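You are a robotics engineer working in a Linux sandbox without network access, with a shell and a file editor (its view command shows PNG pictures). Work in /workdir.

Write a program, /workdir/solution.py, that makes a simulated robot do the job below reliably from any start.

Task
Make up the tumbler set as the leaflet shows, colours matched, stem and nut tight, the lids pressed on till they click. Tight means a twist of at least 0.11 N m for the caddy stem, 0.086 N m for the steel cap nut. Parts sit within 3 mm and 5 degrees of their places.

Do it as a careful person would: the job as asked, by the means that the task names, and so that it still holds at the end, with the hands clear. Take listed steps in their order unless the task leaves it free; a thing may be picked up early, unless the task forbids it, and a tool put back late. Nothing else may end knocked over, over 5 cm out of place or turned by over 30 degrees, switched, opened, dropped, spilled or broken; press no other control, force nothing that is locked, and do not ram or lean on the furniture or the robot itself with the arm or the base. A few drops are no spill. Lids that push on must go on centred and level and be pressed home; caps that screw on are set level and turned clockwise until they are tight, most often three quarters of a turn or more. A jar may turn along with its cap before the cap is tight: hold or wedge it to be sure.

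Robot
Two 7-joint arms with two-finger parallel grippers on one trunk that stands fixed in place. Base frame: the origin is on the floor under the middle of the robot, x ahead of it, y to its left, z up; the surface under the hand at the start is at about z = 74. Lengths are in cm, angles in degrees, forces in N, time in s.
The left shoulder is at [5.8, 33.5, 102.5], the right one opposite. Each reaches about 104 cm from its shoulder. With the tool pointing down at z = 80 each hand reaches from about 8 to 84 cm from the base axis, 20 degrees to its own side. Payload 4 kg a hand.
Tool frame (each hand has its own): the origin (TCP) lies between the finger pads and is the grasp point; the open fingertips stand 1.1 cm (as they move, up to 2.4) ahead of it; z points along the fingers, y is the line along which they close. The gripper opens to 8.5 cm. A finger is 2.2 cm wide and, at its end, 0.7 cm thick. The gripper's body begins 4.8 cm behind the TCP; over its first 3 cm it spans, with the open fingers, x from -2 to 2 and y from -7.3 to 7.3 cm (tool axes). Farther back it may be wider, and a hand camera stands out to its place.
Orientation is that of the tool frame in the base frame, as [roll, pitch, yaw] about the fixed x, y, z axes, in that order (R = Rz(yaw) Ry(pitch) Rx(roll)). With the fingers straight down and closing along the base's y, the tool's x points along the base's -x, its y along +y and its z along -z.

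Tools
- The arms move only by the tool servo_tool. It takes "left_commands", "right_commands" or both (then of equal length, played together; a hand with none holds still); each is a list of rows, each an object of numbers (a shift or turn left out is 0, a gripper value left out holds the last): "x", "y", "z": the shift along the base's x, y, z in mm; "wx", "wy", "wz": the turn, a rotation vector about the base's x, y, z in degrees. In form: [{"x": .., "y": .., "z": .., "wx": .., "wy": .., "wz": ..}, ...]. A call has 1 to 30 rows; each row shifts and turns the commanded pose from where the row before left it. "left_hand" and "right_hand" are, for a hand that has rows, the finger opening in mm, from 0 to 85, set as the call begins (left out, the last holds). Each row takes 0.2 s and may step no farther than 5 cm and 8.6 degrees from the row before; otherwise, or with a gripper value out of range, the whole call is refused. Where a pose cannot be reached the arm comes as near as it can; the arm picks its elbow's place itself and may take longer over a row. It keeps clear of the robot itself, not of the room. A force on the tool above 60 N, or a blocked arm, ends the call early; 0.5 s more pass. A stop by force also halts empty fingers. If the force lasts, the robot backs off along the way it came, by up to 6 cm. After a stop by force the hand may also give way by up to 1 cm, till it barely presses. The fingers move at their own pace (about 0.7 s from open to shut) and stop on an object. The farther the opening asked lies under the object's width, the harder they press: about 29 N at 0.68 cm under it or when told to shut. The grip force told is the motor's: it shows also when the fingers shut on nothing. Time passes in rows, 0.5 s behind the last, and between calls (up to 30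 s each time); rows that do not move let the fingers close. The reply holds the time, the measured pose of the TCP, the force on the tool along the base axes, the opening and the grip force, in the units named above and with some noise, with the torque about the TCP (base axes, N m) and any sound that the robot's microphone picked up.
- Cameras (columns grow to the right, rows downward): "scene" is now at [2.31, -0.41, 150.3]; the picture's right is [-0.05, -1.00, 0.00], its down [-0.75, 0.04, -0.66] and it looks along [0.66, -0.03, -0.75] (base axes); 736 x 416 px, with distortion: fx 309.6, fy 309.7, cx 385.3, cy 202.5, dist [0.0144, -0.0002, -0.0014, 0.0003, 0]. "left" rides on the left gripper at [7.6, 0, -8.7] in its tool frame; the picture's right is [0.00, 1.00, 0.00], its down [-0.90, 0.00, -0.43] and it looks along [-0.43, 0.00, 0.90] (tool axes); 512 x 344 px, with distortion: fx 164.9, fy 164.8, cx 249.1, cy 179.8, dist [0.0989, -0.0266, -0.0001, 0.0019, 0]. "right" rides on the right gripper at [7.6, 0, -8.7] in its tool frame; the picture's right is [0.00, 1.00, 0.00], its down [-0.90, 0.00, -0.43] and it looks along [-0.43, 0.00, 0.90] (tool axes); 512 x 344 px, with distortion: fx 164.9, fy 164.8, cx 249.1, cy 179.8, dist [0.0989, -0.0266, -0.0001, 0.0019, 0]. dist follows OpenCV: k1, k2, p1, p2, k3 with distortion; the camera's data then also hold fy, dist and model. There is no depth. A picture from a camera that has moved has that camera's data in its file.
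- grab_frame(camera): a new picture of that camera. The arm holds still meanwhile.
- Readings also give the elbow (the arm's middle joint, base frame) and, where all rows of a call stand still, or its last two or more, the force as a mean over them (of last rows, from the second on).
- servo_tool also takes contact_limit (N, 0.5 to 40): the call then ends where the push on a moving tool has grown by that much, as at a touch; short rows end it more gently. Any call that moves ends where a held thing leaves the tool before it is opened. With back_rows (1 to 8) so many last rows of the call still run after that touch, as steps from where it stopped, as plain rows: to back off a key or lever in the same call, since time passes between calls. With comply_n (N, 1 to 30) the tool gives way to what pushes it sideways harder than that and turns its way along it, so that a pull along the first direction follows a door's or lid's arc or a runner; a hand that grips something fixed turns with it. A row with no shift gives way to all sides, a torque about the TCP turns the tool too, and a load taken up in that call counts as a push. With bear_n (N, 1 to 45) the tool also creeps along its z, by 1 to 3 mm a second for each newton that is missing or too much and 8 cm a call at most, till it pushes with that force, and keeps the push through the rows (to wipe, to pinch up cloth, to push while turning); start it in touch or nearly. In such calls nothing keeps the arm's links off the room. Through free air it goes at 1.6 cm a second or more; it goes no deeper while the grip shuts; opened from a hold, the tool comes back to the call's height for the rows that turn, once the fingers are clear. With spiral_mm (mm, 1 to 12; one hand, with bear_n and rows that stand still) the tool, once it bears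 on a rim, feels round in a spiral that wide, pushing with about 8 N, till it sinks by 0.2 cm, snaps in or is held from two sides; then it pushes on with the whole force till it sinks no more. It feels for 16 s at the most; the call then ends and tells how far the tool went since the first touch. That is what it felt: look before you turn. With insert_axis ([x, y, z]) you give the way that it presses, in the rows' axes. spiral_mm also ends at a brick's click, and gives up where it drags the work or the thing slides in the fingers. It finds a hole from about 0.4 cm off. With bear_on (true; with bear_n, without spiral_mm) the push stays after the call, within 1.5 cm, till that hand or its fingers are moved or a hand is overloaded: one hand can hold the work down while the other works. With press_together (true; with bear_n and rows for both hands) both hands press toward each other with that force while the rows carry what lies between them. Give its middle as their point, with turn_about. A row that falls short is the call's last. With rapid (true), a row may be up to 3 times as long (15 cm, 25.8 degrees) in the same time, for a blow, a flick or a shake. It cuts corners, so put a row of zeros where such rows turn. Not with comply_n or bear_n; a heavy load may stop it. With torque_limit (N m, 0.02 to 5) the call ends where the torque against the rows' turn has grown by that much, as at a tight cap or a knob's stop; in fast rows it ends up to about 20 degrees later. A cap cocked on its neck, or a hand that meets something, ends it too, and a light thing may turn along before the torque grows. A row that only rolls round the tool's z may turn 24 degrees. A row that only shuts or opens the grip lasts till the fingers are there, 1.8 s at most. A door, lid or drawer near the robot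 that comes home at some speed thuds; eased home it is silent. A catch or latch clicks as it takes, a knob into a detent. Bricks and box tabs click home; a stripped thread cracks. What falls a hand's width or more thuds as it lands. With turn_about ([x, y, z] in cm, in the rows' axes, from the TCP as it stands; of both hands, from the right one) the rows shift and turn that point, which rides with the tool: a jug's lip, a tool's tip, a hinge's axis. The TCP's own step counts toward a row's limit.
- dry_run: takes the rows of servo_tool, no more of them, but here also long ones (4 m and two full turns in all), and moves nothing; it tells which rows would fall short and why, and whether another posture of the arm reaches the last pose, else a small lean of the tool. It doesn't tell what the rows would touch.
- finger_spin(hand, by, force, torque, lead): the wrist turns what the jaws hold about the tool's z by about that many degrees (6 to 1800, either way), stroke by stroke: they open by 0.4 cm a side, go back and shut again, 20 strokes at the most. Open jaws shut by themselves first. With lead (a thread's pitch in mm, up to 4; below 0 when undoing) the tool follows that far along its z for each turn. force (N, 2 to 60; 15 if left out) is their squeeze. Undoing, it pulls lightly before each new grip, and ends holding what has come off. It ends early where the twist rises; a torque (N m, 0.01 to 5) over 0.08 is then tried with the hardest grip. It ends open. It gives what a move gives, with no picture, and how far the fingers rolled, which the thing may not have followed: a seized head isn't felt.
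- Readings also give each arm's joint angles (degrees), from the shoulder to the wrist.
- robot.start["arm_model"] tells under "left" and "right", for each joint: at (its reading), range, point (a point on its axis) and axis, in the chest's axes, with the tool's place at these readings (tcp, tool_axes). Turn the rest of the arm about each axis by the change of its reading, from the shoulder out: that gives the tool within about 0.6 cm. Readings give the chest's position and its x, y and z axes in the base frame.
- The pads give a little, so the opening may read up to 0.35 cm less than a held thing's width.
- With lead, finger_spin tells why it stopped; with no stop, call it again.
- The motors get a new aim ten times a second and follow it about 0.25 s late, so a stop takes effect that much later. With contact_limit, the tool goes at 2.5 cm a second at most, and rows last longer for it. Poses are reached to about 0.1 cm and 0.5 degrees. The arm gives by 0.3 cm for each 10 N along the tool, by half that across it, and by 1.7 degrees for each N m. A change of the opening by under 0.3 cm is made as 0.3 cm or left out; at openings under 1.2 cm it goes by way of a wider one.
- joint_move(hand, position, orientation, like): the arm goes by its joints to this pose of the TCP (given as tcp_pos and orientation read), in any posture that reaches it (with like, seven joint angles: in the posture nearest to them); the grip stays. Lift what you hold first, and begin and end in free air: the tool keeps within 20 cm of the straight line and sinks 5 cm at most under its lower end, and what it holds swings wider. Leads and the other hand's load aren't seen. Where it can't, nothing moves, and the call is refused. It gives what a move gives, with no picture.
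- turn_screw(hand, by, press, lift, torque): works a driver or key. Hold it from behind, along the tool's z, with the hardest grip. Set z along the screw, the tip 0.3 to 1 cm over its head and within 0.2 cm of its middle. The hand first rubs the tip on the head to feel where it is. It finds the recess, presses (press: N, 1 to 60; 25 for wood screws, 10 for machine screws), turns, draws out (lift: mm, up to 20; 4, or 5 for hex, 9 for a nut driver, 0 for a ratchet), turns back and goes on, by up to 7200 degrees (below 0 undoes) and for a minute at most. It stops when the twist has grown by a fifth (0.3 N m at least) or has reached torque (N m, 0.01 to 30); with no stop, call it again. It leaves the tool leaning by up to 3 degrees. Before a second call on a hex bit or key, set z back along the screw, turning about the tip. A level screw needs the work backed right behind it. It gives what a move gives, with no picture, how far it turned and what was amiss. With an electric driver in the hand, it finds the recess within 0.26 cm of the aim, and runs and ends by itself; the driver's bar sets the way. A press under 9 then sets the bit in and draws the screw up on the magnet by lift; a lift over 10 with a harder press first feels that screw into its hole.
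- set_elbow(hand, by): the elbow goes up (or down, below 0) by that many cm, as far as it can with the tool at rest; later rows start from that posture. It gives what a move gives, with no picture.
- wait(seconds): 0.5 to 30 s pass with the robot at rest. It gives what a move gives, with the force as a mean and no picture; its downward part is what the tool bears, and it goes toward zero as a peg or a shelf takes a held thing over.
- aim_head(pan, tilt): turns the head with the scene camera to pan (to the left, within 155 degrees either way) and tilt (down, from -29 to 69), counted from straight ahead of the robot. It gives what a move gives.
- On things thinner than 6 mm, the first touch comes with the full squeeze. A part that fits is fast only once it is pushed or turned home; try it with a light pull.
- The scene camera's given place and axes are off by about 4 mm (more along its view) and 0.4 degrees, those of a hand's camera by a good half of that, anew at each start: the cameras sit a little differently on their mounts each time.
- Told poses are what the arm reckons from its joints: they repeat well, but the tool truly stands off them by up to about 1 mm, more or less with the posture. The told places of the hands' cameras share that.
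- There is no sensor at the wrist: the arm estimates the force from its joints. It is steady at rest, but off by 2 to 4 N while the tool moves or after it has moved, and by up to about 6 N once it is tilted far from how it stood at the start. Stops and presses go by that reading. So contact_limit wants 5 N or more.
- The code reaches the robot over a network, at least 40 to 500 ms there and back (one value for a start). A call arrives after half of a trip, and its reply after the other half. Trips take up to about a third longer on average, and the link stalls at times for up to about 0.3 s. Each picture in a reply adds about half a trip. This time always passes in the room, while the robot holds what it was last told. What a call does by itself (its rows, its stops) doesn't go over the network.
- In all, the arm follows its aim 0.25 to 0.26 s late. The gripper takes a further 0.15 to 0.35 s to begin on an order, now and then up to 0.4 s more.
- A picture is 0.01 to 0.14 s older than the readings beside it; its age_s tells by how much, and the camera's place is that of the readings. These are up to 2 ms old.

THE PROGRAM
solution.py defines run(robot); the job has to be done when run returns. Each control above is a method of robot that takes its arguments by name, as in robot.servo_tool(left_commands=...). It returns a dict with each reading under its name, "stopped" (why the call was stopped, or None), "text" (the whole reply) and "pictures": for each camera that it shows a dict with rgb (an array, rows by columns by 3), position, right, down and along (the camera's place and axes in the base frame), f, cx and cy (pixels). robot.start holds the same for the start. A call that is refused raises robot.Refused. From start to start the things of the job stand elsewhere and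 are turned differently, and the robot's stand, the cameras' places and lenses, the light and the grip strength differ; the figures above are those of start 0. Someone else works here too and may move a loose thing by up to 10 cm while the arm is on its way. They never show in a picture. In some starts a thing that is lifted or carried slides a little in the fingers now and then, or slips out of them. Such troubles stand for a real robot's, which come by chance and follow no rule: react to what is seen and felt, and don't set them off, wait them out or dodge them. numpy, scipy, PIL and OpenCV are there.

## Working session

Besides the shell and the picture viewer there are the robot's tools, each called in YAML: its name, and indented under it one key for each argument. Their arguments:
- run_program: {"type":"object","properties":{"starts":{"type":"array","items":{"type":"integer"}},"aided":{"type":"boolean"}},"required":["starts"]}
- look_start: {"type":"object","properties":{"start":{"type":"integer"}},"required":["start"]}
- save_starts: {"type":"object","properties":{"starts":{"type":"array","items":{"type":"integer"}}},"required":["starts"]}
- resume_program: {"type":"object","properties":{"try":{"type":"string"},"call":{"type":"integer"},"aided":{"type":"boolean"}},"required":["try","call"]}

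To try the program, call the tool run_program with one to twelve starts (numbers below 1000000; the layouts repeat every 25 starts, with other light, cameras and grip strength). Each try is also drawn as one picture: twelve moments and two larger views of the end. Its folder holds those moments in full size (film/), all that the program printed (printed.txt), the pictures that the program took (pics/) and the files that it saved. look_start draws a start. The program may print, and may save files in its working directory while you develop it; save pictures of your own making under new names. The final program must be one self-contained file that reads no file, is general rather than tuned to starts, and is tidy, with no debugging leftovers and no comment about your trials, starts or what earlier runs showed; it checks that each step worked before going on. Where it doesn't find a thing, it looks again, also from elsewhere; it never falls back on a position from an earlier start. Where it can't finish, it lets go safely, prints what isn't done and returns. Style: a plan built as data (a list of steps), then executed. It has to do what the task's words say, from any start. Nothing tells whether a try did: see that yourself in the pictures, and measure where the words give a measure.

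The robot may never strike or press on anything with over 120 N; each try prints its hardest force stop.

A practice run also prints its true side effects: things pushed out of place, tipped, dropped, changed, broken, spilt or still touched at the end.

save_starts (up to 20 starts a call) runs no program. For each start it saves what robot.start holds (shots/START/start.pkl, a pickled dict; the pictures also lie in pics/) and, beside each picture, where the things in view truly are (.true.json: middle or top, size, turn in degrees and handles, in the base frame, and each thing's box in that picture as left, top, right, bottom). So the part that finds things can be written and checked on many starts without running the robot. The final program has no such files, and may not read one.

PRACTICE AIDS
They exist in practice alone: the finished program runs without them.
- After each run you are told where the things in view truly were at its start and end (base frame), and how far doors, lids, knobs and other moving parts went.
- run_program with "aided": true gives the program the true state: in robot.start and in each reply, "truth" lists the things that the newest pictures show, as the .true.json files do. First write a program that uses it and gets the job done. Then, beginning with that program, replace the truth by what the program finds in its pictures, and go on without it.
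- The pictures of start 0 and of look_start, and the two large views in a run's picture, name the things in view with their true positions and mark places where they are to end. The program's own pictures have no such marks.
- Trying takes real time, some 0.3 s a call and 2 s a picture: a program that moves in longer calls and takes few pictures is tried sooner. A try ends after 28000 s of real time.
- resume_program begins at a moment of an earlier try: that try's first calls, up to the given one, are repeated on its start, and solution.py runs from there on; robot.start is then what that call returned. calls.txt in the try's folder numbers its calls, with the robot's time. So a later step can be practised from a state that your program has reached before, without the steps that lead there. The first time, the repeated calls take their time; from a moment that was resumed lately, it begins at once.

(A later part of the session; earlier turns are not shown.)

View /tmp/a.png

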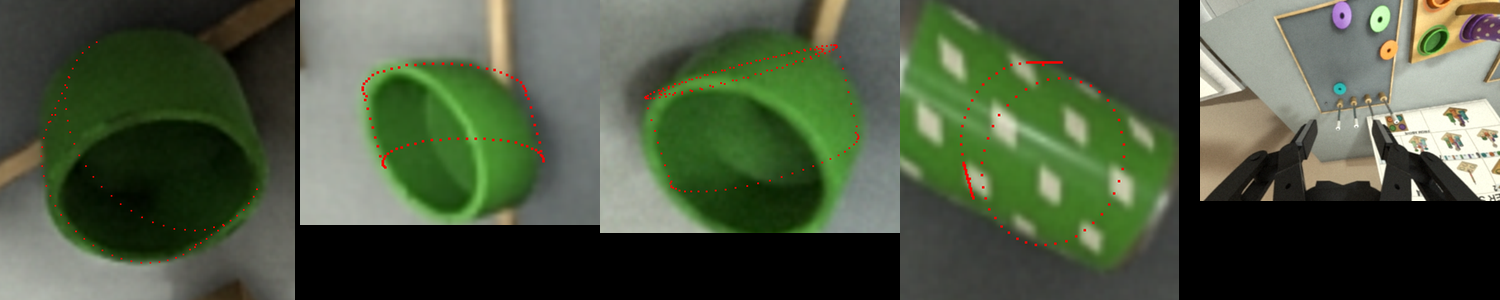

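```bash
cd /workdir; wc -l src/*.py; cat src/10_head.py
```

```text
  313 src/10_head.py
  479 src/20_vision.py
  280 src/30_arm.py
  131 src/40_room.py
   74 src/50_bench.py
  567 src/60_job.py
   52 src/70_plan.py
 1896 total
"""Make up the tumbler set: stem, grip, nut, boots, tumblers, lids and straws, in the leaflet's order.

Lengths are in cm, angles in degrees, forces in N; places are in the base frame unless said otherwise.
"""
import math
from dataclasses import dataclass, field, replace
from functools import cache
from itertools import permutations

import cv2
import numpy as np
from scipy.ndimage import gaussian_filter1d
from scipy.sparse.csgraph import dijkstra
from scipy.spatial.transform import Rotation

# ----------------------------------------------------------------------------------------------
# What the kit and the robot measure
# ----------------------------------------------------------------------------------------------

TABLE = 74.0
TABLE_FRONT = 45.0
TRAY_FLOOR = TABLE + 0.6
TRAY_RIM = TABLE + 1.25
TRAY_HALF = np.array([15.2, 14.2])
CADDY_TOP = TABLE + 2.2
CADDY_HALF = 8.5
WELLS = 4.4 * np.array([[1, 1, 0], [1, -1, 0], [-1, -1, 0], [-1, 1, 0]])
RING_RADIUS = 3.17
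STUD_HEIGHT = 1.1
COLOURS = ("purple", "green", "orange", "teal")
UP = np.array([0.0, 0.0, 1.0])


@dataclass(frozen=True)
class Shape:
    """A round part: its sections (radius, bottom, top) and the circles (radius, height) that show as edges.

    `bore` is the inner radius of a cup that is shallow enough for its floor to show.
    """
    sections: tuple
    circles: tuple = ()
    bore: float = 0.0

    @property
    def radius(self):
        return max(section[0] for section in self.sections)

    @property
    def height(self):
        return self.sections[-1][2]


SHAPES = {
    "stem": Shape(((0.88, 0, 15.0), (0.25, 15.0, 17.9)), ((0.88, 0), (0.88, 15.0), (0.22, 17.9))),
    "grip": Shape(((2.2, 0, 1.8),), ((0.33, 0), (2.2, 0.06), (2.19, 1.78), (0.33, 1.78))),
    "nut": Shape(((0.93, 0, 1.25), (0.8, 1.25, 1.65)), ((0.95, 0), (0.81, 1.65))),
    "boot": Shape(((2.5, 0, 2.6),), ((2.5, 0.26), (2.48, 2.57), (2.13, 2.57), (2.12, 0.4)), bore=2.13),
    "tumbler": Shape(((2.1, 0, 9.5),), ((2.1, 0.3), (1.79, 9.47))),
    "lid": Shape(((1.75, 0, 0.7), (2.2, 0.7, 1.7)),
                 ((0.42, 0), (1.72, 0.03), (2.2, 0.83), (2.17, 1.68), (0.42, 1.68))),
    "straw": Shape(((0.4, 0, 11.6), (0.6, 11.6, 14.2)), ((0.4, 0), (0.6, 11.6), (0.6, 14.2), (0.3, 14.2))),
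    "holder": Shape(((1.1, 0, 3.4),), ((1.1, 0), (1.1, 3.4))),
    "pin": Shape(((0.35, 0, 1.1),)),
    "ring": Shape(((RING_RADIUS, 0, 0),)),
}
SNUG = ("boot", "tumbler", "lid")  # once fitted, these have so little play that they tell where the caddy is

# Hue, saturation and brightness (as a multiple of the table's) after white balance.
TINTS = {
    "purple": ((255, 305), (0.22, 2), (0.2, 9)),
    "green": ((78, 135), (0.22, 2), (0.2, 9)),
    "teal": ((158, 198), (0.24, 2), (0.2, 9)),
    "orange": ((12, 35), (0.56, 2), (0.3, 9)),
    "brown": ((8, 29), (0.28, 0.7), (0.25, 1.45)),
    "wood": ((29, 52), (0.26, 0.8), (0.5, 9)),
}


class Trouble(Exception):
    """A step did not work out; it may be tried again."""


def turn(vector):
    """The rotation matrix of a rotation vector in degrees."""
    return Rotation.from_rotvec(vector, degrees=True).as_matrix()


def unit(vector):
    return vector / np.maximum(np.linalg.norm(vector, axis=-1, keepdims=True), 1e-9)


def wrap(angle):
    return (angle + 180.0) % 360.0 - 180.0


def flat(vector):
    """The horizontal length of a vector, or of each of many."""
    return np.linalg.norm(np.asarray(vector)[..., :2], axis=-1)


def ring(count):
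    """Horizontal unit vectors spread evenly round a circle."""
    angles = (np.arange(count) + 0.5) * 2 * math.pi / count
    return np.stack([np.cos(angles), np.sin(angles), np.zeros(count)], axis=1)


def grid(*axes):
    return np.stack(np.meshgrid(*axes, indexing="ij"), axis=-1).reshape(-1, len(axes))


def steps(half, step):
    """Evenly spaced values from about -half to half, zero among them."""
    count = int(round(half / step))
    return np.arange(-count, count + 1) * step


def tip_reach(width):
    """How far the fingertips stand ahead of the TCP at an opening."""
    return 1.1 + 0.94 * (math.sqrt(5.715 ** 2 - (width / 2 - 0.5) ** 2) - 4.31)


def hand_boxes(width):
    """The gripper at an opening, as boxes (lower corner, upper corner) in the tool frame."""
    half, tip = width / 2, tip_reach(width)
    finger = [((-1.1, half, tip - 1.5), (1.1, half + 0.8, tip)),
              ((-1.1, half, tip - 3.8), (1.1, half + 1.2, tip - 1.5)),
              ((-1.8, half - 0.2, tip - 5.2), (1.8, half + 3.2, tip - 3.8)),
              ((-2.0, max(half - 1.6, 0), -7.8), (2.0, min(half + 4.4, 7.3), tip - 5.2))]
    mirrored = [((lo[0], -hi[1], lo[2]), (hi[0], -lo[1], hi[2])) for lo, hi in finger]
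    body = [((-2.0, -3.6, -7.8), (2.0, 3.6, -4.8)),
            ((-2.0, -7.3, -10.3), (2.0, 7.3, -6.8)),
            ((-5.9, -2.3, -12.2), (-3.0, 2.3, -8.3)),
            ((-3.8, -2.2, -22.0), (3.8, 2.2, -10.2)),
            ((-2.2, -3.8, -22.0), (2.2, 3.8, -10.2)),
            ((-4.8, -6.0, -36.0), (4.8, 6.0, -21.0)),
            ((3.0, -4.7, -17.5), (8.5, 4.7, -13.5)),
            ((5.7, -2.3, -11.8), (10.4, 2.3, -7.8))]
    return np.array(finger + mirrored + body, float)


@dataclass
class Pose:
    pos: np.ndarray
    rot: np.ndarray = field(default_factory=lambda: np.eye(3))

    @property
    def axis(self):
        return self.rot[:, 2]

    @property
    def tilt(self):
        return math.degrees(math.acos(np.clip(self.axis[2], -1, 1)))

    @property
    def yaw(self):
        return math.degrees(math.atan2(self.rot[1, 0], self.rot[0, 0]))

    def place(self, local):
        return np.asarray(local, float) @ self.rot.T + self.pos

    def local(self, points):
        return (np.asarray(points, float) - self.pos) @ self.rot

    def inverse(self):
        return Pose(-self.pos @ self.rot, self.rot.T)

    def shifted(self, by):
        return Pose(self.pos + by, self.rot)

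    def __matmul__(self, other):
        return Pose(self.place(other.pos), self.rot @ other.rot)


@dataclass(eq=False)
class Part:
    """A round part; its pose has the origin in the middle of its foot and z along its axis.

    In a grip, `squash` is the share of its width that is left along its y.
    """
    kind: str
    colour: str
    pose: Pose = None
    last_seen: np.ndarray = None
    squash: float = 1.0
    clicked: bool = False

    @property
    def shape(self):
        return SHAPES[self.kind]

    @property
    def name(self):
        return f"{self.colour} {self.kind}" if self.colour in COLOURS else self.kind

    @property
    def middle(self):
        return self.pose.place(UP * self.shape.height / 2)

    def lose(self):
        self.last_seen, self.pose, self.squash = self.middle, None, 1.0

    def outline(self, eye):
        """Points on the edges that may show from the eye, and their tangents, in the part's frame."""
        points, tangents = [], []
        for radius, height in self.shape.circles:
            spokes = ring(max(12, int(radius * 24)))
            points.append(spokes * radius + UP * height)
            tangents.append(np.cross(UP, spokes))
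        bearing = math.atan2(eye[1], eye[0])
        for radius, bottom, top in self.shape.sections:
            if flat(eye) > 1.2 * radius and top - bottom > 0.5:
                heights = np.arange(bottom + 0.2, top - 0.1, 0.3)[:, None]
                for side in (-1, 1):
                    angle = bearing + side * math.acos(radius / flat(eye))
                    points.append(radius * np.array([math.cos(angle), math.sin(angle), 0]) + UP * heights)
                    tangents.append(UP + 0 * heights)
        points, tangents = np.concatenate(points), np.concatenate(tangents)
        shown = ~self.blocks(points, eye, -0.07)
        return points[shown] * [1, self.squash, 1], tangents[shown] * [1, self.squash, 1]

    def hulls(self, margin):
        """Sets of points whose convex hulls make up the part."""
        return [self.pose.place(np.concatenate([ring(16) * (radius + margin) + UP * z for z in (bottom, top)]))
                for radius, bottom, top in self.shape.sections]

    def skin(self):
        """Points spread over the part's surface."""
        return self.pose.place(np.concatenate([
            ring(max(3, int(radius * 8))) * radius + UP * z for radius, bottom, top in self.shape.sections
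            for z in np.linspace(bottom, top, int((top - bottom) / 0.9) + 2)] + [[UP * self.shape.height]]))

    def blocks(self, points, eye, margin):
        """Which of the points (in the part's frame) the part hides from the eye."""
        rays = eye - points
        rise = np.where(abs(rays[:, 2]) < 1e-6, 1e-6, rays[:, 2])
        nearest = -np.sum(points[:, :2] * rays[:, :2], axis=1) / np.maximum(flat(rays) ** 2, 1e-9)
        hidden = np.zeros(len(points), bool)
        for radius, bottom, top in self.shape.sections:
            ends = (np.array([[bottom - margin], [top + margin]]) - points[:, 2]) / rise
            first, last = np.maximum(ends.min(axis=0), 0), np.minimum(ends.max(axis=0), 1)
            closest = points + np.minimum(np.maximum(nearest, first), last)[:, None] * rays
            hidden |= (first < last) & (flat(closest) < radius + margin)
        if self.shape.bore and eye[2] > self.shape.height:
            mouth = points + rays * ((self.shape.height - points[:, 2]) / rise)[:, None]
            hidden &= (flat(points) > self.shape.bore) | (flat(mouth) > self.shape.bore - 0.1) | (points[:, 2] < 0.3)
        return hidden


@dataclass(eq=False)
class Caddy:
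    """The wooden base and the parts that are fitted to it; its pose has the origin in the middle of its top."""
    pose: Pose
    colours: tuple = ()
    parts: list = field(default_factory=list)
    colour = "wood"

    @property
    def rings(self):
        return [Part("ring", colour, Pose(self.pose.place(well))) for colour, well in zip(self.colours, WELLS)]

    def move_to(self, pose):
        change = pose @ self.pose.inverse()
        for part in self.parts:
            part.pose = change @ part.pose
        self.pose = pose

    def outline(self, eye):
        spokes = ring(48)
        points = [well + RING_RADIUS * spokes for well in WELLS]
        tangents = [np.cross(UP, spokes)] * len(WELLS)
        seats = [(part, self.pose.inverse() @ part.pose) for part in self.parts]
        for part, seat in seats:
            if part.kind in SNUG:
                own_points, own_tangents = part.outline(seat.local(eye))
                points.append(seat.place(own_points))
                tangents.append(own_tangents @ seat.rot.T)
        points, tangents = np.concatenate(points), np.concatenate(tangents)
        hidden = self.blocks(points, eye, -0.07)
        for part, seat in seats:
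            hidden |= part.blocks(seat.local(points), seat.local(eye), -0.07 if part.kind in SNUG else 0.15)
        return points[~hidden], tangents[~hidden]

    def hulls(self, margin):
        sides = np.linspace(-1, 1, 5) * (CADDY_HALF + margin)
        return [self.pose.place(grid(sides, sides, [TABLE - CADDY_TOP, 0]))]

    def skin(self):
        return self.pose.place([UP * STUD_HEIGHT])

    @staticmethod
    def blocks(points, eye, margin):
        """Which of the points (in the caddy's frame) lie under its top as seen from the eye."""
        crossing = points + (eye - points) * (-points[:, 2] / (eye[2] - points[:, 2]))[:, None]
        return (points[:, 2] < margin) & (abs(crossing[:, :2]).max(axis=1) < CADDY_HALF + margin)


@dataclass
class Rim:
    """The rim of a tray."""
    pose: Pose
    colour = "wood"

    def hulls(self, margin):
        block = grid([-0.3 - margin, 0.3 + margin], [-0.3 - margin, 0.3 + margin], [TABLE - TRAY_RIM, 0])
        return self.pose.place(square_outline(TRAY_HALF, 0.8)[:, None] + block)


def square_outline(half, step):
    """Points along the sides of a rectangle with these half lengths."""
    along_x, along_y = np.arange(-half[0], half[0], step), np.arange(-half[1], half[1], step)
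    return np.concatenate([grid(along_x, [-half[1], half[1]], [0]), grid([-half[0], half[0]], along_y, [0])])
```

```bash
cd /workdir; sed -n 1,420p src/20_vision.py
```

```text
# ----------------------------------------------------------------------------------------------
# Pictures
# ----------------------------------------------------------------------------------------------

class View:
    """One picture with its camera. `mount` corrects the told camera pose; `hand` is (tool pose, opening)."""

    def __init__(self, picture, mount=None, hand=None, balance=None):
        self.image = picture["rgb"].astype(np.float32)
        left, _, right = np.linalg.svd(np.array([picture["right"], picture["down"], picture["along"]], float).T)
        self.told = Pose(np.array(picture["position"], float), left @ right)
        self.pose = self.told @ mount if mount else self.told
        self.focal = np.array([picture["f"], picture.get("fy", picture["f"])])
        self.centre = np.array([picture["cx"], picture["cy"]])
        self.lens = np.array(picture.get("dist", np.zeros(5)), float)
        self.hand = hand
        self.smooth = cv2.GaussianBlur(self.image, (0, 0), 0.7)
        greys = self.read(self.smooth, grid(np.arange(46.0, 84), np.arange(-55.0, 50), [TABLE]))
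        greys = greys[(greys.min(axis=1) > 45) & (np.ptp(greys, axis=1) < 0.3 * greys.max(axis=1))]
        if len(greys) < 20:
            greys = np.full((1, 3), 120.0)
        self.balance = np.median(greys / greys.mean(axis=1, keepdims=True), axis=0) if balance is None else balance
        self.hsv = cv2.cvtColor((self.smooth / self.balance / np.median(greys)).astype(np.float32), cv2.COLOR_RGB2HSV)
        soft = cv2.GaussianBlur(self.image, (0, 0), 1.0)
        self.slopes = [cv2.Sobel(soft, cv2.CV_32F, 1 - k, k, scale=0.125) for k in (0, 1)]

    @property
    def eye(self):
        return self.pose.pos

    def project(self, points):
        """The pixels of points; those far outside the lens's field land outside the picture."""
        local = self.pose.local(points)
        plane = local[..., :2] / np.maximum(local[..., 2:], 1e-3)
        x, y = plane[..., 0], plane[..., 1]
        square = np.minimum(x * x + y * y, 3.6)
        k1, k2, p1, p2, k3 = self.lens
        radial = 1 + square * (k1 + square * (k2 + square * k3))
        tangential = np.stack([2 * p1 * x * y + p2 * (square + 2 * x * x),
                               2 * p2 * x * y + p1 * (square + 2 * y * y)], axis=-1)
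        bent = plane * radial[..., None] + np.where(square[..., None] < 3.6, tangential, 0)
        return np.clip(bent * self.focal + self.centre, -1e4, 1e4)

    @staticmethod
    def sample(image, pixels, method=cv2.INTER_LINEAR):
        """The image's values at an array of pixels."""
        listed = np.asarray(pixels, np.float32).reshape(-1, 2)
        padded = np.concatenate([listed, np.zeros((1024 - len(listed) % 1024, 2), np.float32)])
        values = cv2.remap(image, padded.reshape(-1, 1024, 2), None, method)
        return values.reshape(-1, *image.shape[2:])[:len(listed)].reshape(pixels.shape[:-1] + image.shape[2:])

    def read(self, image, points):
        return self.sample(image, self.project(points))

    def tint(self, colour):
        """For each pixel, from 0 to 1, how well it has that colour."""
        share = np.ones(self.hsv.shape[:2], np.float32)
        for channel, ((low, high), ramp) in enumerate(zip(TINTS[colour], (5.0, 0.1, 0.15))):
            value = self.hsv[..., channel]
            share *= np.clip(np.minimum(value - low, high - value) / ramp + 0.5, 0, 1)
        return share

    def shows(self, points, others=(), margin=0.15):
        """Which of the points lie in the picture, hidden neither by the gripper nor by the other things."""
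        listed = points.reshape(-1, 3)
        pixels = self.project(listed)
        shown = np.all((pixels > 3) & (pixels < np.array(self.image.shape[1::-1]) - 4), axis=1)
        if self.hand:
            tool, width = self.hand
            eye = tool.local(self.eye)
            rays = tool.local(listed) - eye
            rays = np.where(abs(rays) < 1e-6, 1e-6, rays)
            for low, high in hand_boxes(width)[:-3]:
                first, second = (low - 0.08 - eye) / rays, (high + 0.08 - eye) / rays
                enter, leave = np.minimum(first, second).max(axis=1), np.maximum(first, second).min(axis=1)
                shown &= ~((enter < leave) & (enter < 1.05) & (leave > 0))
        for other in others:
            shown &= ~other.blocks(other.pose.local(listed), other.pose.local(self.eye), margin)
        return shown.reshape(points.shape[:-1])

    def unexplained(self, others, margin=0.3):
        """For each pixel, 1 where it shows neither the gripper nor one of the other things."""
        hulls = [hull for other in others for hull in other.hulls(margin)]
        if self.hand:
            tool, width = self.hand
            hulls += [tool.place(grid(*np.linspace(low - 0.1, high + 0.1, 4).T))
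                      for low, high in hand_boxes(width)[:-5]]
        mask = np.ones(self.image.shape[:2], np.float32)
        for hull in hulls:
            hull = hull[self.pose.local(hull)[:, 2] > 1.0]
            if len(hull) > 2:
                cv2.fillConvexPoly(mask, cv2.convexHull(np.rint(self.project(hull)).astype(np.int32)), 0.0)
        return mask

    def edges(self, thing, pose, others):
        """The visible outline of a thing: points in its own frame, their pixels and the normals there."""
        points, tangents = thing.outline(pose.local(self.eye))
        shown = self.shows(pose.place(points), others)
        points, tangents = points[shown], tangents[shown]
        pixels = self.project(pose.place(points))
        along = unit(self.project(pose.place(points + 0.01 * tangents)) - pixels)
        return points, pixels, along[:, ::-1] * [1, -1]

    def edge_strength(self, pixels, normals):
        """From 0 to 1, how strong an edge runs through each pixel, across its normal."""
        across = sum(self.sample(slope, pixels) * normals[..., k:k + 1] for k, slope in enumerate(self.slopes))
        strength = np.linalg.norm(across, axis=-1)
        return strength / (strength + 14.0)

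    def trace(self, pixels, normals, reach):
        """The strongest edge within reach of each pixel along its normal: where it is, and a weight for it."""
        offsets = steps(reach + 1.5, 0.25)
        profiles = self.sample(self.image, pixels[:, None] + offsets[:, None] * normals[:, None], cv2.INTER_CUBIC)
        slope = 4 * np.linalg.norm(gaussian_filter1d(profiles, 2.4, axis=1, order=1, mode="nearest"), axis=2)
        before, middle, after = slope[:, :-2], slope[:, 1:-1], slope[:, 2:]
        offsets = offsets[1:-1]
        peaks = (middle > before) & (middle >= after) & (abs(offsets) <= reach)
        merit = peaks * middle * np.exp(-0.5 * (offsets / reach) ** 2)
        best = (np.arange(len(pixels)), merit.argmax(axis=1))
        bend = np.minimum(before[best] - 2 * middle[best] + after[best], -1e-6)
        found = offsets[best[1]] + np.clip(0.125 * (before[best] - after[best]) / bend, -0.25, 0.25)
        return pixels + found[:, None] * normals, np.clip((middle[best] - 5) / 20, 0, 1) * peaks[best]


# ----------------------------------------------------------------------------------------------
# Measuring things by their edges
# ----------------------------------------------------------------------------------------------

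@dataclass
class Freedom:
    """How a pose may change: about a pivot in the thing, by shifts and turns along `axes`, with these spreads."""
    spread: tuple
    axes: np.ndarray = field(default_factory=lambda: np.eye(3))
    pivot: np.ndarray = field(default_factory=lambda: np.zeros(3))

    def apply(self, pose, change):
        rot = turn(self.axes @ change[3:]) @ pose.rot
        return Pose(pose.place(self.pivot) + self.axes @ change[:3] - rot @ self.pivot, rot)


STANDING = Freedom((2, 2, 0.001, 0.001, 0.001, 0.001))
LYING_FLAT = Freedom((2, 2, 0.001, 0.001, 0.001, 10))


@dataclass
class Fit:
    """A measured pose, with the share of the visible outline that lies on edges and how many points that has."""
    pose: Pose
    support: float
    points: int

    @property
    def good(self):
        return self.support > 0.45 and self.points >= 20


def best_match(views, thing, pose, changes, freedom=STANDING, others=()):
    """Of the given changes to a pose, the pose whose outline lies best on edges, and how well."""
    turns = Rotation.from_rotvec(changes[:, 3:] @ freedom.axes.T, degrees=True).as_matrix()
    total, count = np.zeros(len(changes)), 0
    for view in views:
        points, _, normals = view.edges(thing, pose, others)
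        arms = (points - freedom.pivot) @ pose.rot.T
        moved = arms @ turns.transpose(0, 2, 1) + (pose.place(freedom.pivot) + changes[:, :3] @ freedom.axes.T)[:, None]
        total += view.edge_strength(view.project(moved), normals).sum(axis=1)
        count += len(points)
    return freedom.apply(pose, changes[total.argmax()]), total.max() / max(count, 1)


def solve(misfit, weights, values, spread, rounds=4):
    """Robust least squares of misfits in pixels, with values that are expected near zero."""
    for _ in range(rounds):
        now = misfit(values)
        slopes = np.stack([(misfit(values + 1e-3 * step) - now) / 1e-3 for step in np.eye(len(values))], axis=1)
        trust = weights / (1 + (now / 0.5) ** 2)
        values = values - np.linalg.solve(slopes.T @ (slopes * trust[:, None]) + np.diag(spread ** -2.0),
                                          slopes.T @ (now * trust) + values / spread ** 2)
    return values


class Tracing:
    """The edges that were found near a thing's outline in each of some views, at a pose for each."""

    def __init__(self, views, poses, thing, others, reach):
        self.views, self.outlines, weights = views, [], []
        for view, pose in zip(views, poses):
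            points, pixels, normals = view.edges(thing, pose, others)
            found, weight = view.trace(pixels, normals, reach)
            self.outlines.append((points, found, normals))
            weights.append(weight)
        self.weights = np.concatenate(weights)

    def misfit(self, pose):
        return np.concatenate([np.sum((view.project(pose.place(points)) - found) * normals, axis=1)
                               for view, (points, found, normals) in zip(self.views, self.outlines)])

    def fit(self, pose):
        on_edges = (abs(self.misfit(pose)) < 0.8) & (self.weights > 0.1)
        return Fit(pose, float(on_edges.sum() / max(len(on_edges), 1)), len(on_edges))


def measure(views, thing, start, freedom=STANDING, others=(), search=0.0):
    """Fit a thing's outline to the edges in the views, starting within `search` of a pose."""
    if search:
        near = steps(search, max(0.08, search / 12))
        start = best_match(views, thing, start, grid(near, near, [0], [0], [0], [0]), STANDING, others)[0]
    values = np.zeros(6)
    for reach in (2.5, 1.5, 1.25):
        tracing = Tracing(views, [freedom.apply(start, values)] * len(views), thing, others, reach)
        values = solve(lambda trial: tracing.misfit(freedom.apply(start, trial)), tracing.weights, values,
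                       np.array(freedom.spread, float))
    return tracing.fit(freedom.apply(start, values))


def measure_mount(views, caddy):
    """Fit the caddy's pose together with the mount of the camera that took the views, which they take on."""
    def pose_for(values):
        for view in views:
            view.pose = view.told @ Pose(values[6:9], turn(values[9:]))
        return LYING_FLAT.apply(caddy.pose, values[:6])

    def pose_in(view):
        pose = caddy.pose
        for shift, step, lift, swing in ((2.4, 0.2, steps(1.2, 0.3), [0]), (0.4, 0.1, steps(0.4, 0.2), steps(3, 1))):
            near = steps(shift, step)
            pose = best_match([view], caddy, pose, grid(near, near, lift, [0], [0], swing))[0]
        return measure([view], caddy, pose, Freedom((2, 2, 0.5, 0.5, 0.5, 10))).pose

    poses = [pose_in(view) for view in views]
    values, spread = np.zeros(12), np.array((2, 2, 0.05, 0.05, 0.05, 10) + (0.3, 0.3, 0.5) + (0.4,) * 3)
    for _ in range(3):
        tracing = Tracing(views, poses, caddy, (), 1.5)
        values = solve(lambda trial: tracing.misfit(pose_for(trial)), tracing.weights, values, spread, 8)
        poses = [pose_for(values)] * len(views)
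    return tracing.fit(poses[0])


# ----------------------------------------------------------------------------------------------
# Finding things by their colour and size
# ----------------------------------------------------------------------------------------------

WORK_AREA = (np.arange(44.0, 88.0, 0.4), np.arange(-70.0, 62.0, 0.4))


def from_above(view, layer, height):
    """A map of the work area at a height, read from a layer of the picture."""
    return view.read(layer.astype(np.float32), grid(*WORK_AREA, [height])).reshape(len(WORK_AREA[0]), -1)


def find_square(chart, inside, outside, height, yaws):
    """The level pose at which the chart is high at the inside points and low at the outside points, and its score."""
    size = int(np.linalg.norm(outside, axis=1).max() / 0.4) + 2
    best = (None, 0.0)
    for yaw in yaws:
        kernel = np.zeros((2 * size + 1, 2 * size + 1), np.float32)
        for points, sign in ((inside, 1.0), (outside, -1.0)):
            cells = np.rint((points @ turn(UP * yaw).T)[:, :2] / 0.4).astype(int) + size
            np.add.at(kernel, tuple(cells.T), sign / len(points))
        score = cv2.filter2D(chart, -1, kernel, borderType=cv2.BORDER_CONSTANT)
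        row, column = np.unravel_index(score.argmax(), score.shape)
        if score.max() > best[1]:
            best = (Pose(np.array([WORK_AREA[0][row], WORK_AREA[1][column], height]), turn(UP * yaw)), score.max())
    return best


def find_caddy(view):
    """The caddy, or None."""
    wood = from_above(view, np.maximum(view.tint("wood"), view.tint("orange")), CADDY_TOP)
    pose, score = find_square(wood, square_outline([8.0, 8.0], 0.2), square_outline([10.0, 9.4], 0.2), CADDY_TOP,
                              steps(44, 2))
    if score < 0.4:
        return None
    caddy = Caddy(pose)
    near = steps(1.4, 0.2)
    pose = best_match([view], caddy, pose, grid(near, near, [0], [0], [0], steps(4, 2)))[0]
    caddy.pose = measure([view], caddy, pose, LYING_FLAT).pose
    return caddy


def ring_colours(view, caddy):
    """The colour of each well's ring: the four colours dealt out so that they suit the picture best."""
    shades = np.array([np.median(view.read(view.image, caddy.pose.place(well + 2.92 * ring(36))), axis=0)
                       for well in WELLS]) / view.balance
    shades = np.log(shades / shades.mean(axis=1, keepdims=True))
    looks = {"purple": (0.2, -0.8, 0.6), "green": (-0.1, 0.7, -0.6), "orange": (0.7, 0.0, -0.7),
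             "teal": (-0.8, 0.3, 0.5)}
    return max(permutations(COLOURS), key=lambda order: np.sum(shades * [looks[colour] for colour in order]))


def find_tray(view, caddy, outward):
    """The pose of the tray to the left (1) or right (-1) of the caddy, known by its thin wooden rim, or None."""
    red, _, blue = (view.smooth / view.balance).transpose(2, 0, 1)
    warmth = from_above(view, (red - blue) / (red + blue + 20), TRAY_RIM)
    lines = np.clip(cv2.morphologyEx(warmth, cv2.MORPH_TOPHAT, np.ones((5, 5))) / 0.1, 0, 1)
    lines *= from_above(view, view.unexplained([caddy]), TRAY_RIM) * (outward * (WORK_AREA[1] - caddy.pose.pos[1]) > 0)
    outside = np.concatenate([square_outline(TRAY_HALF + gap, 0.2) for gap in (-1.4, 1.4)])
    pose, score = find_square(lines.astype(np.float32), square_outline(TRAY_HALF, 0.2), outside, TRAY_RIM, steps(20, 1))
    return pose if score > 0.25 else None


def floor_at(places, trays):
    """The height of the tray or table under each place."""
    heights = np.full(len(places), TABLE)
    for tray in trays:
        heights[np.all(abs(tray.local(places)[:, :2]) < TRAY_HALF, axis=1)] = TRAY_FLOOR
    return heights


def probes(kind):
    """Points (away from the camera, sideways, up) of a standing part: in its colour, beside it, and in its hole."""
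    radius, bottom, top = max(SHAPES[kind].sections)
    tall = top - bottom > 3
    heights = np.linspace(bottom + 0.3, top - (2.6 if kind == "tumbler" else 0.3), 8 if tall else 2)
    arc = ring(16)
    near, far = arc[arc[:, 0] < 0], arc[arc[:, 0] > 0]
    inside = [near[1:-1] * (radius - 0.3) + UP * height for height in heights]
    beside = [grid([0], [-radius - 0.5, radius + 0.5], heights), near * (radius + 0.5) + UP * bottom]
    hole = np.zeros((0, 3))
    if kind == "tumbler":
        hole = arc * 1.2 + UP * top
    else:
        inside.append(arc * (radius - 0.3) + UP * top)
        beside.append(far * (radius + 0.5) + UP * top)
    if kind in ("lid", "grip"):
        hole = arc[::4] * 0.12 + UP * (top - 0.1)
    if kind == "boot":
        inside.append(arc * 0.4 + UP * top)
    return np.concatenate(inside), np.concatenate(beside), hole


def glint(view, feet, free):
    """For each foot place, how much it looks like bare steel: a grey highlight, darker all round; NaN if hidden."""
    top = feet + UP * (SHAPES["nut"].height - 0.4)
    layers = np.dstack([view.hsv[..., 2], view.hsv[..., 1], free])
    middle, around = view.read(layers, top), view.read(layers, top[:, None] + 0.85 * ring(10))
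    contrast = (middle[:, 0] - around[..., 0].max(axis=1)) / np.maximum(middle[:, 0], 0.3)
    grey = np.clip((0.42 - np.maximum(middle[:, 1], np.median(around[..., 1], axis=1))) / 0.12, 0, 1)
    shown = (middle[:, 2] > 0.9) & (around[..., 2].mean(axis=1) > 0.75)
    return np.where(shown, np.clip(contrast / 0.25, 0, 1.5) * grey, np.nan)


def likeness(view, part, feet, free):
    """For each foot place, how much the free pixels look like the part standing there; NaN where it is hidden."""
    if part.kind == "nut":
        return glint(view, feet, free)
    away = unit((feet - view.eye) * [1, 1, 0])
    frames = np.stack([away, np.cross(UP, away), UP + 0 * away], axis=1)
    layers = np.dstack([view.tint(part.colour) * free, view.hsv[..., 2] * free, free])

    def means(points):
        tint, bright, share = view.read(layers, feet[:, None] + points @ frames).mean(axis=1).T
        return tint / np.maximum(share, 0.01), bright / np.maximum(share, 0.01), share

    inside, beside, hole = probes(part.kind)
    filled, bright, share = means(inside)
    score = filled - 0.7 * means(beside)[0]
    if part.kind == "tumbler":
        _, in_mouth, mouth_share = means(hole)
        score = np.minimum(score / 0.85, 1) * (0.4 + 0.6 * np.clip((0.7 - in_mouth) / 0.4, 0, 1))
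        share = np.minimum(2 * share, mouth_share)
    elif hole.size:
        score *= 0.8 + 0.2 * np.clip(2.5 * (1 - means(hole)[1] / np.maximum(bright, 0.01)), 0, 1)
    return np.where(share > 0.4, score * np.minimum(0.7 + 0.4 * share, 1), np.nan)


def spot(view, part, trays, others, around=None, within=1.2):
    """The pose where the standing part shows best, anywhere or around a place, and its score (NaN if hidden)."""
    free = view.unexplained(others)
    if around is None:
        feet = grid(*WORK_AREA, [TABLE])
    else:
        near = steps(within, 0.2 if within < 3 else 0.3)
        feet = grid(near, near, [0]) + around
    feet[:, 2] = floor_at(feet, trays)
    if len(feet) > 1000 and part.colour in TINTS:
        tint = cv2.blur(view.tint(part.colour) * free, (5, 5))
        _, bottom, top = max(part.shape.sections)
        feet = feet[np.mean([view.read(tint, feet + UP * z) for z in np.linspace(bottom, top, 5)], axis=0) > 0.15]
    elif len(feet) <= 1000 and np.mean(np.isnan(likeness(view, part, feet[::7], free))) > 0.3:
        return None, math.nan
    scores = likeness(view, part, feet, free) if len(feet) else np.array([np.nan])
    if np.all(np.isnan(scores)):
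        return None, math.nan
    return Pose(feet[np.nanargmax(scores)]), float(np.nanmax(scores))


def spot_all(view, parts, trays, others):
    """Find standing parts anywhere in a view, the clearest first; sets their poses and returns those found."""
    found = []
    for needed in (0.85, 0.72, 0.55):
        for part in parts:
            if part not in found:
                pose, score = spot(view, part, trays, list(others) + found)
                if score > needed:
                    part.pose = pose
                    found.append(part)
    return found




# ----------------------------------------------------------------------------------------------
# Finding things that lie in any way
# ----------------------------------------------------------------------------------------------

def colour_chart(view, part, others):
    """For each pixel, how well it has the part's colour, unless one of the other things accounts for that."""
    if part.colour == "steel":
        bright = np.clip(100 * view.hsv[..., 2], 0, 255).astype(np.uint8)
        ground = cv2.medianBlur(bright, 31).astype(np.float32)
        tint = np.clip((abs(bright - ground) / (ground + 10) - 0.12) / 0.12, 0, 1) * (view.hsv[..., 1] < 0.45)
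    else:
        tint = view.tint(part.colour)
        others = [other for other in others
                  if other.colour == part.colour or {other.colour, part.colour} == {"wood", "brown"}]
    return cv2.morphologyEx(tint * view.unexplained(others), cv2.MORPH_CLOSE, np.ones((5, 5)))


def patches(view, part, others):
    """The places that have much of the part's colour to spare, those near where it was last seen first."""
```

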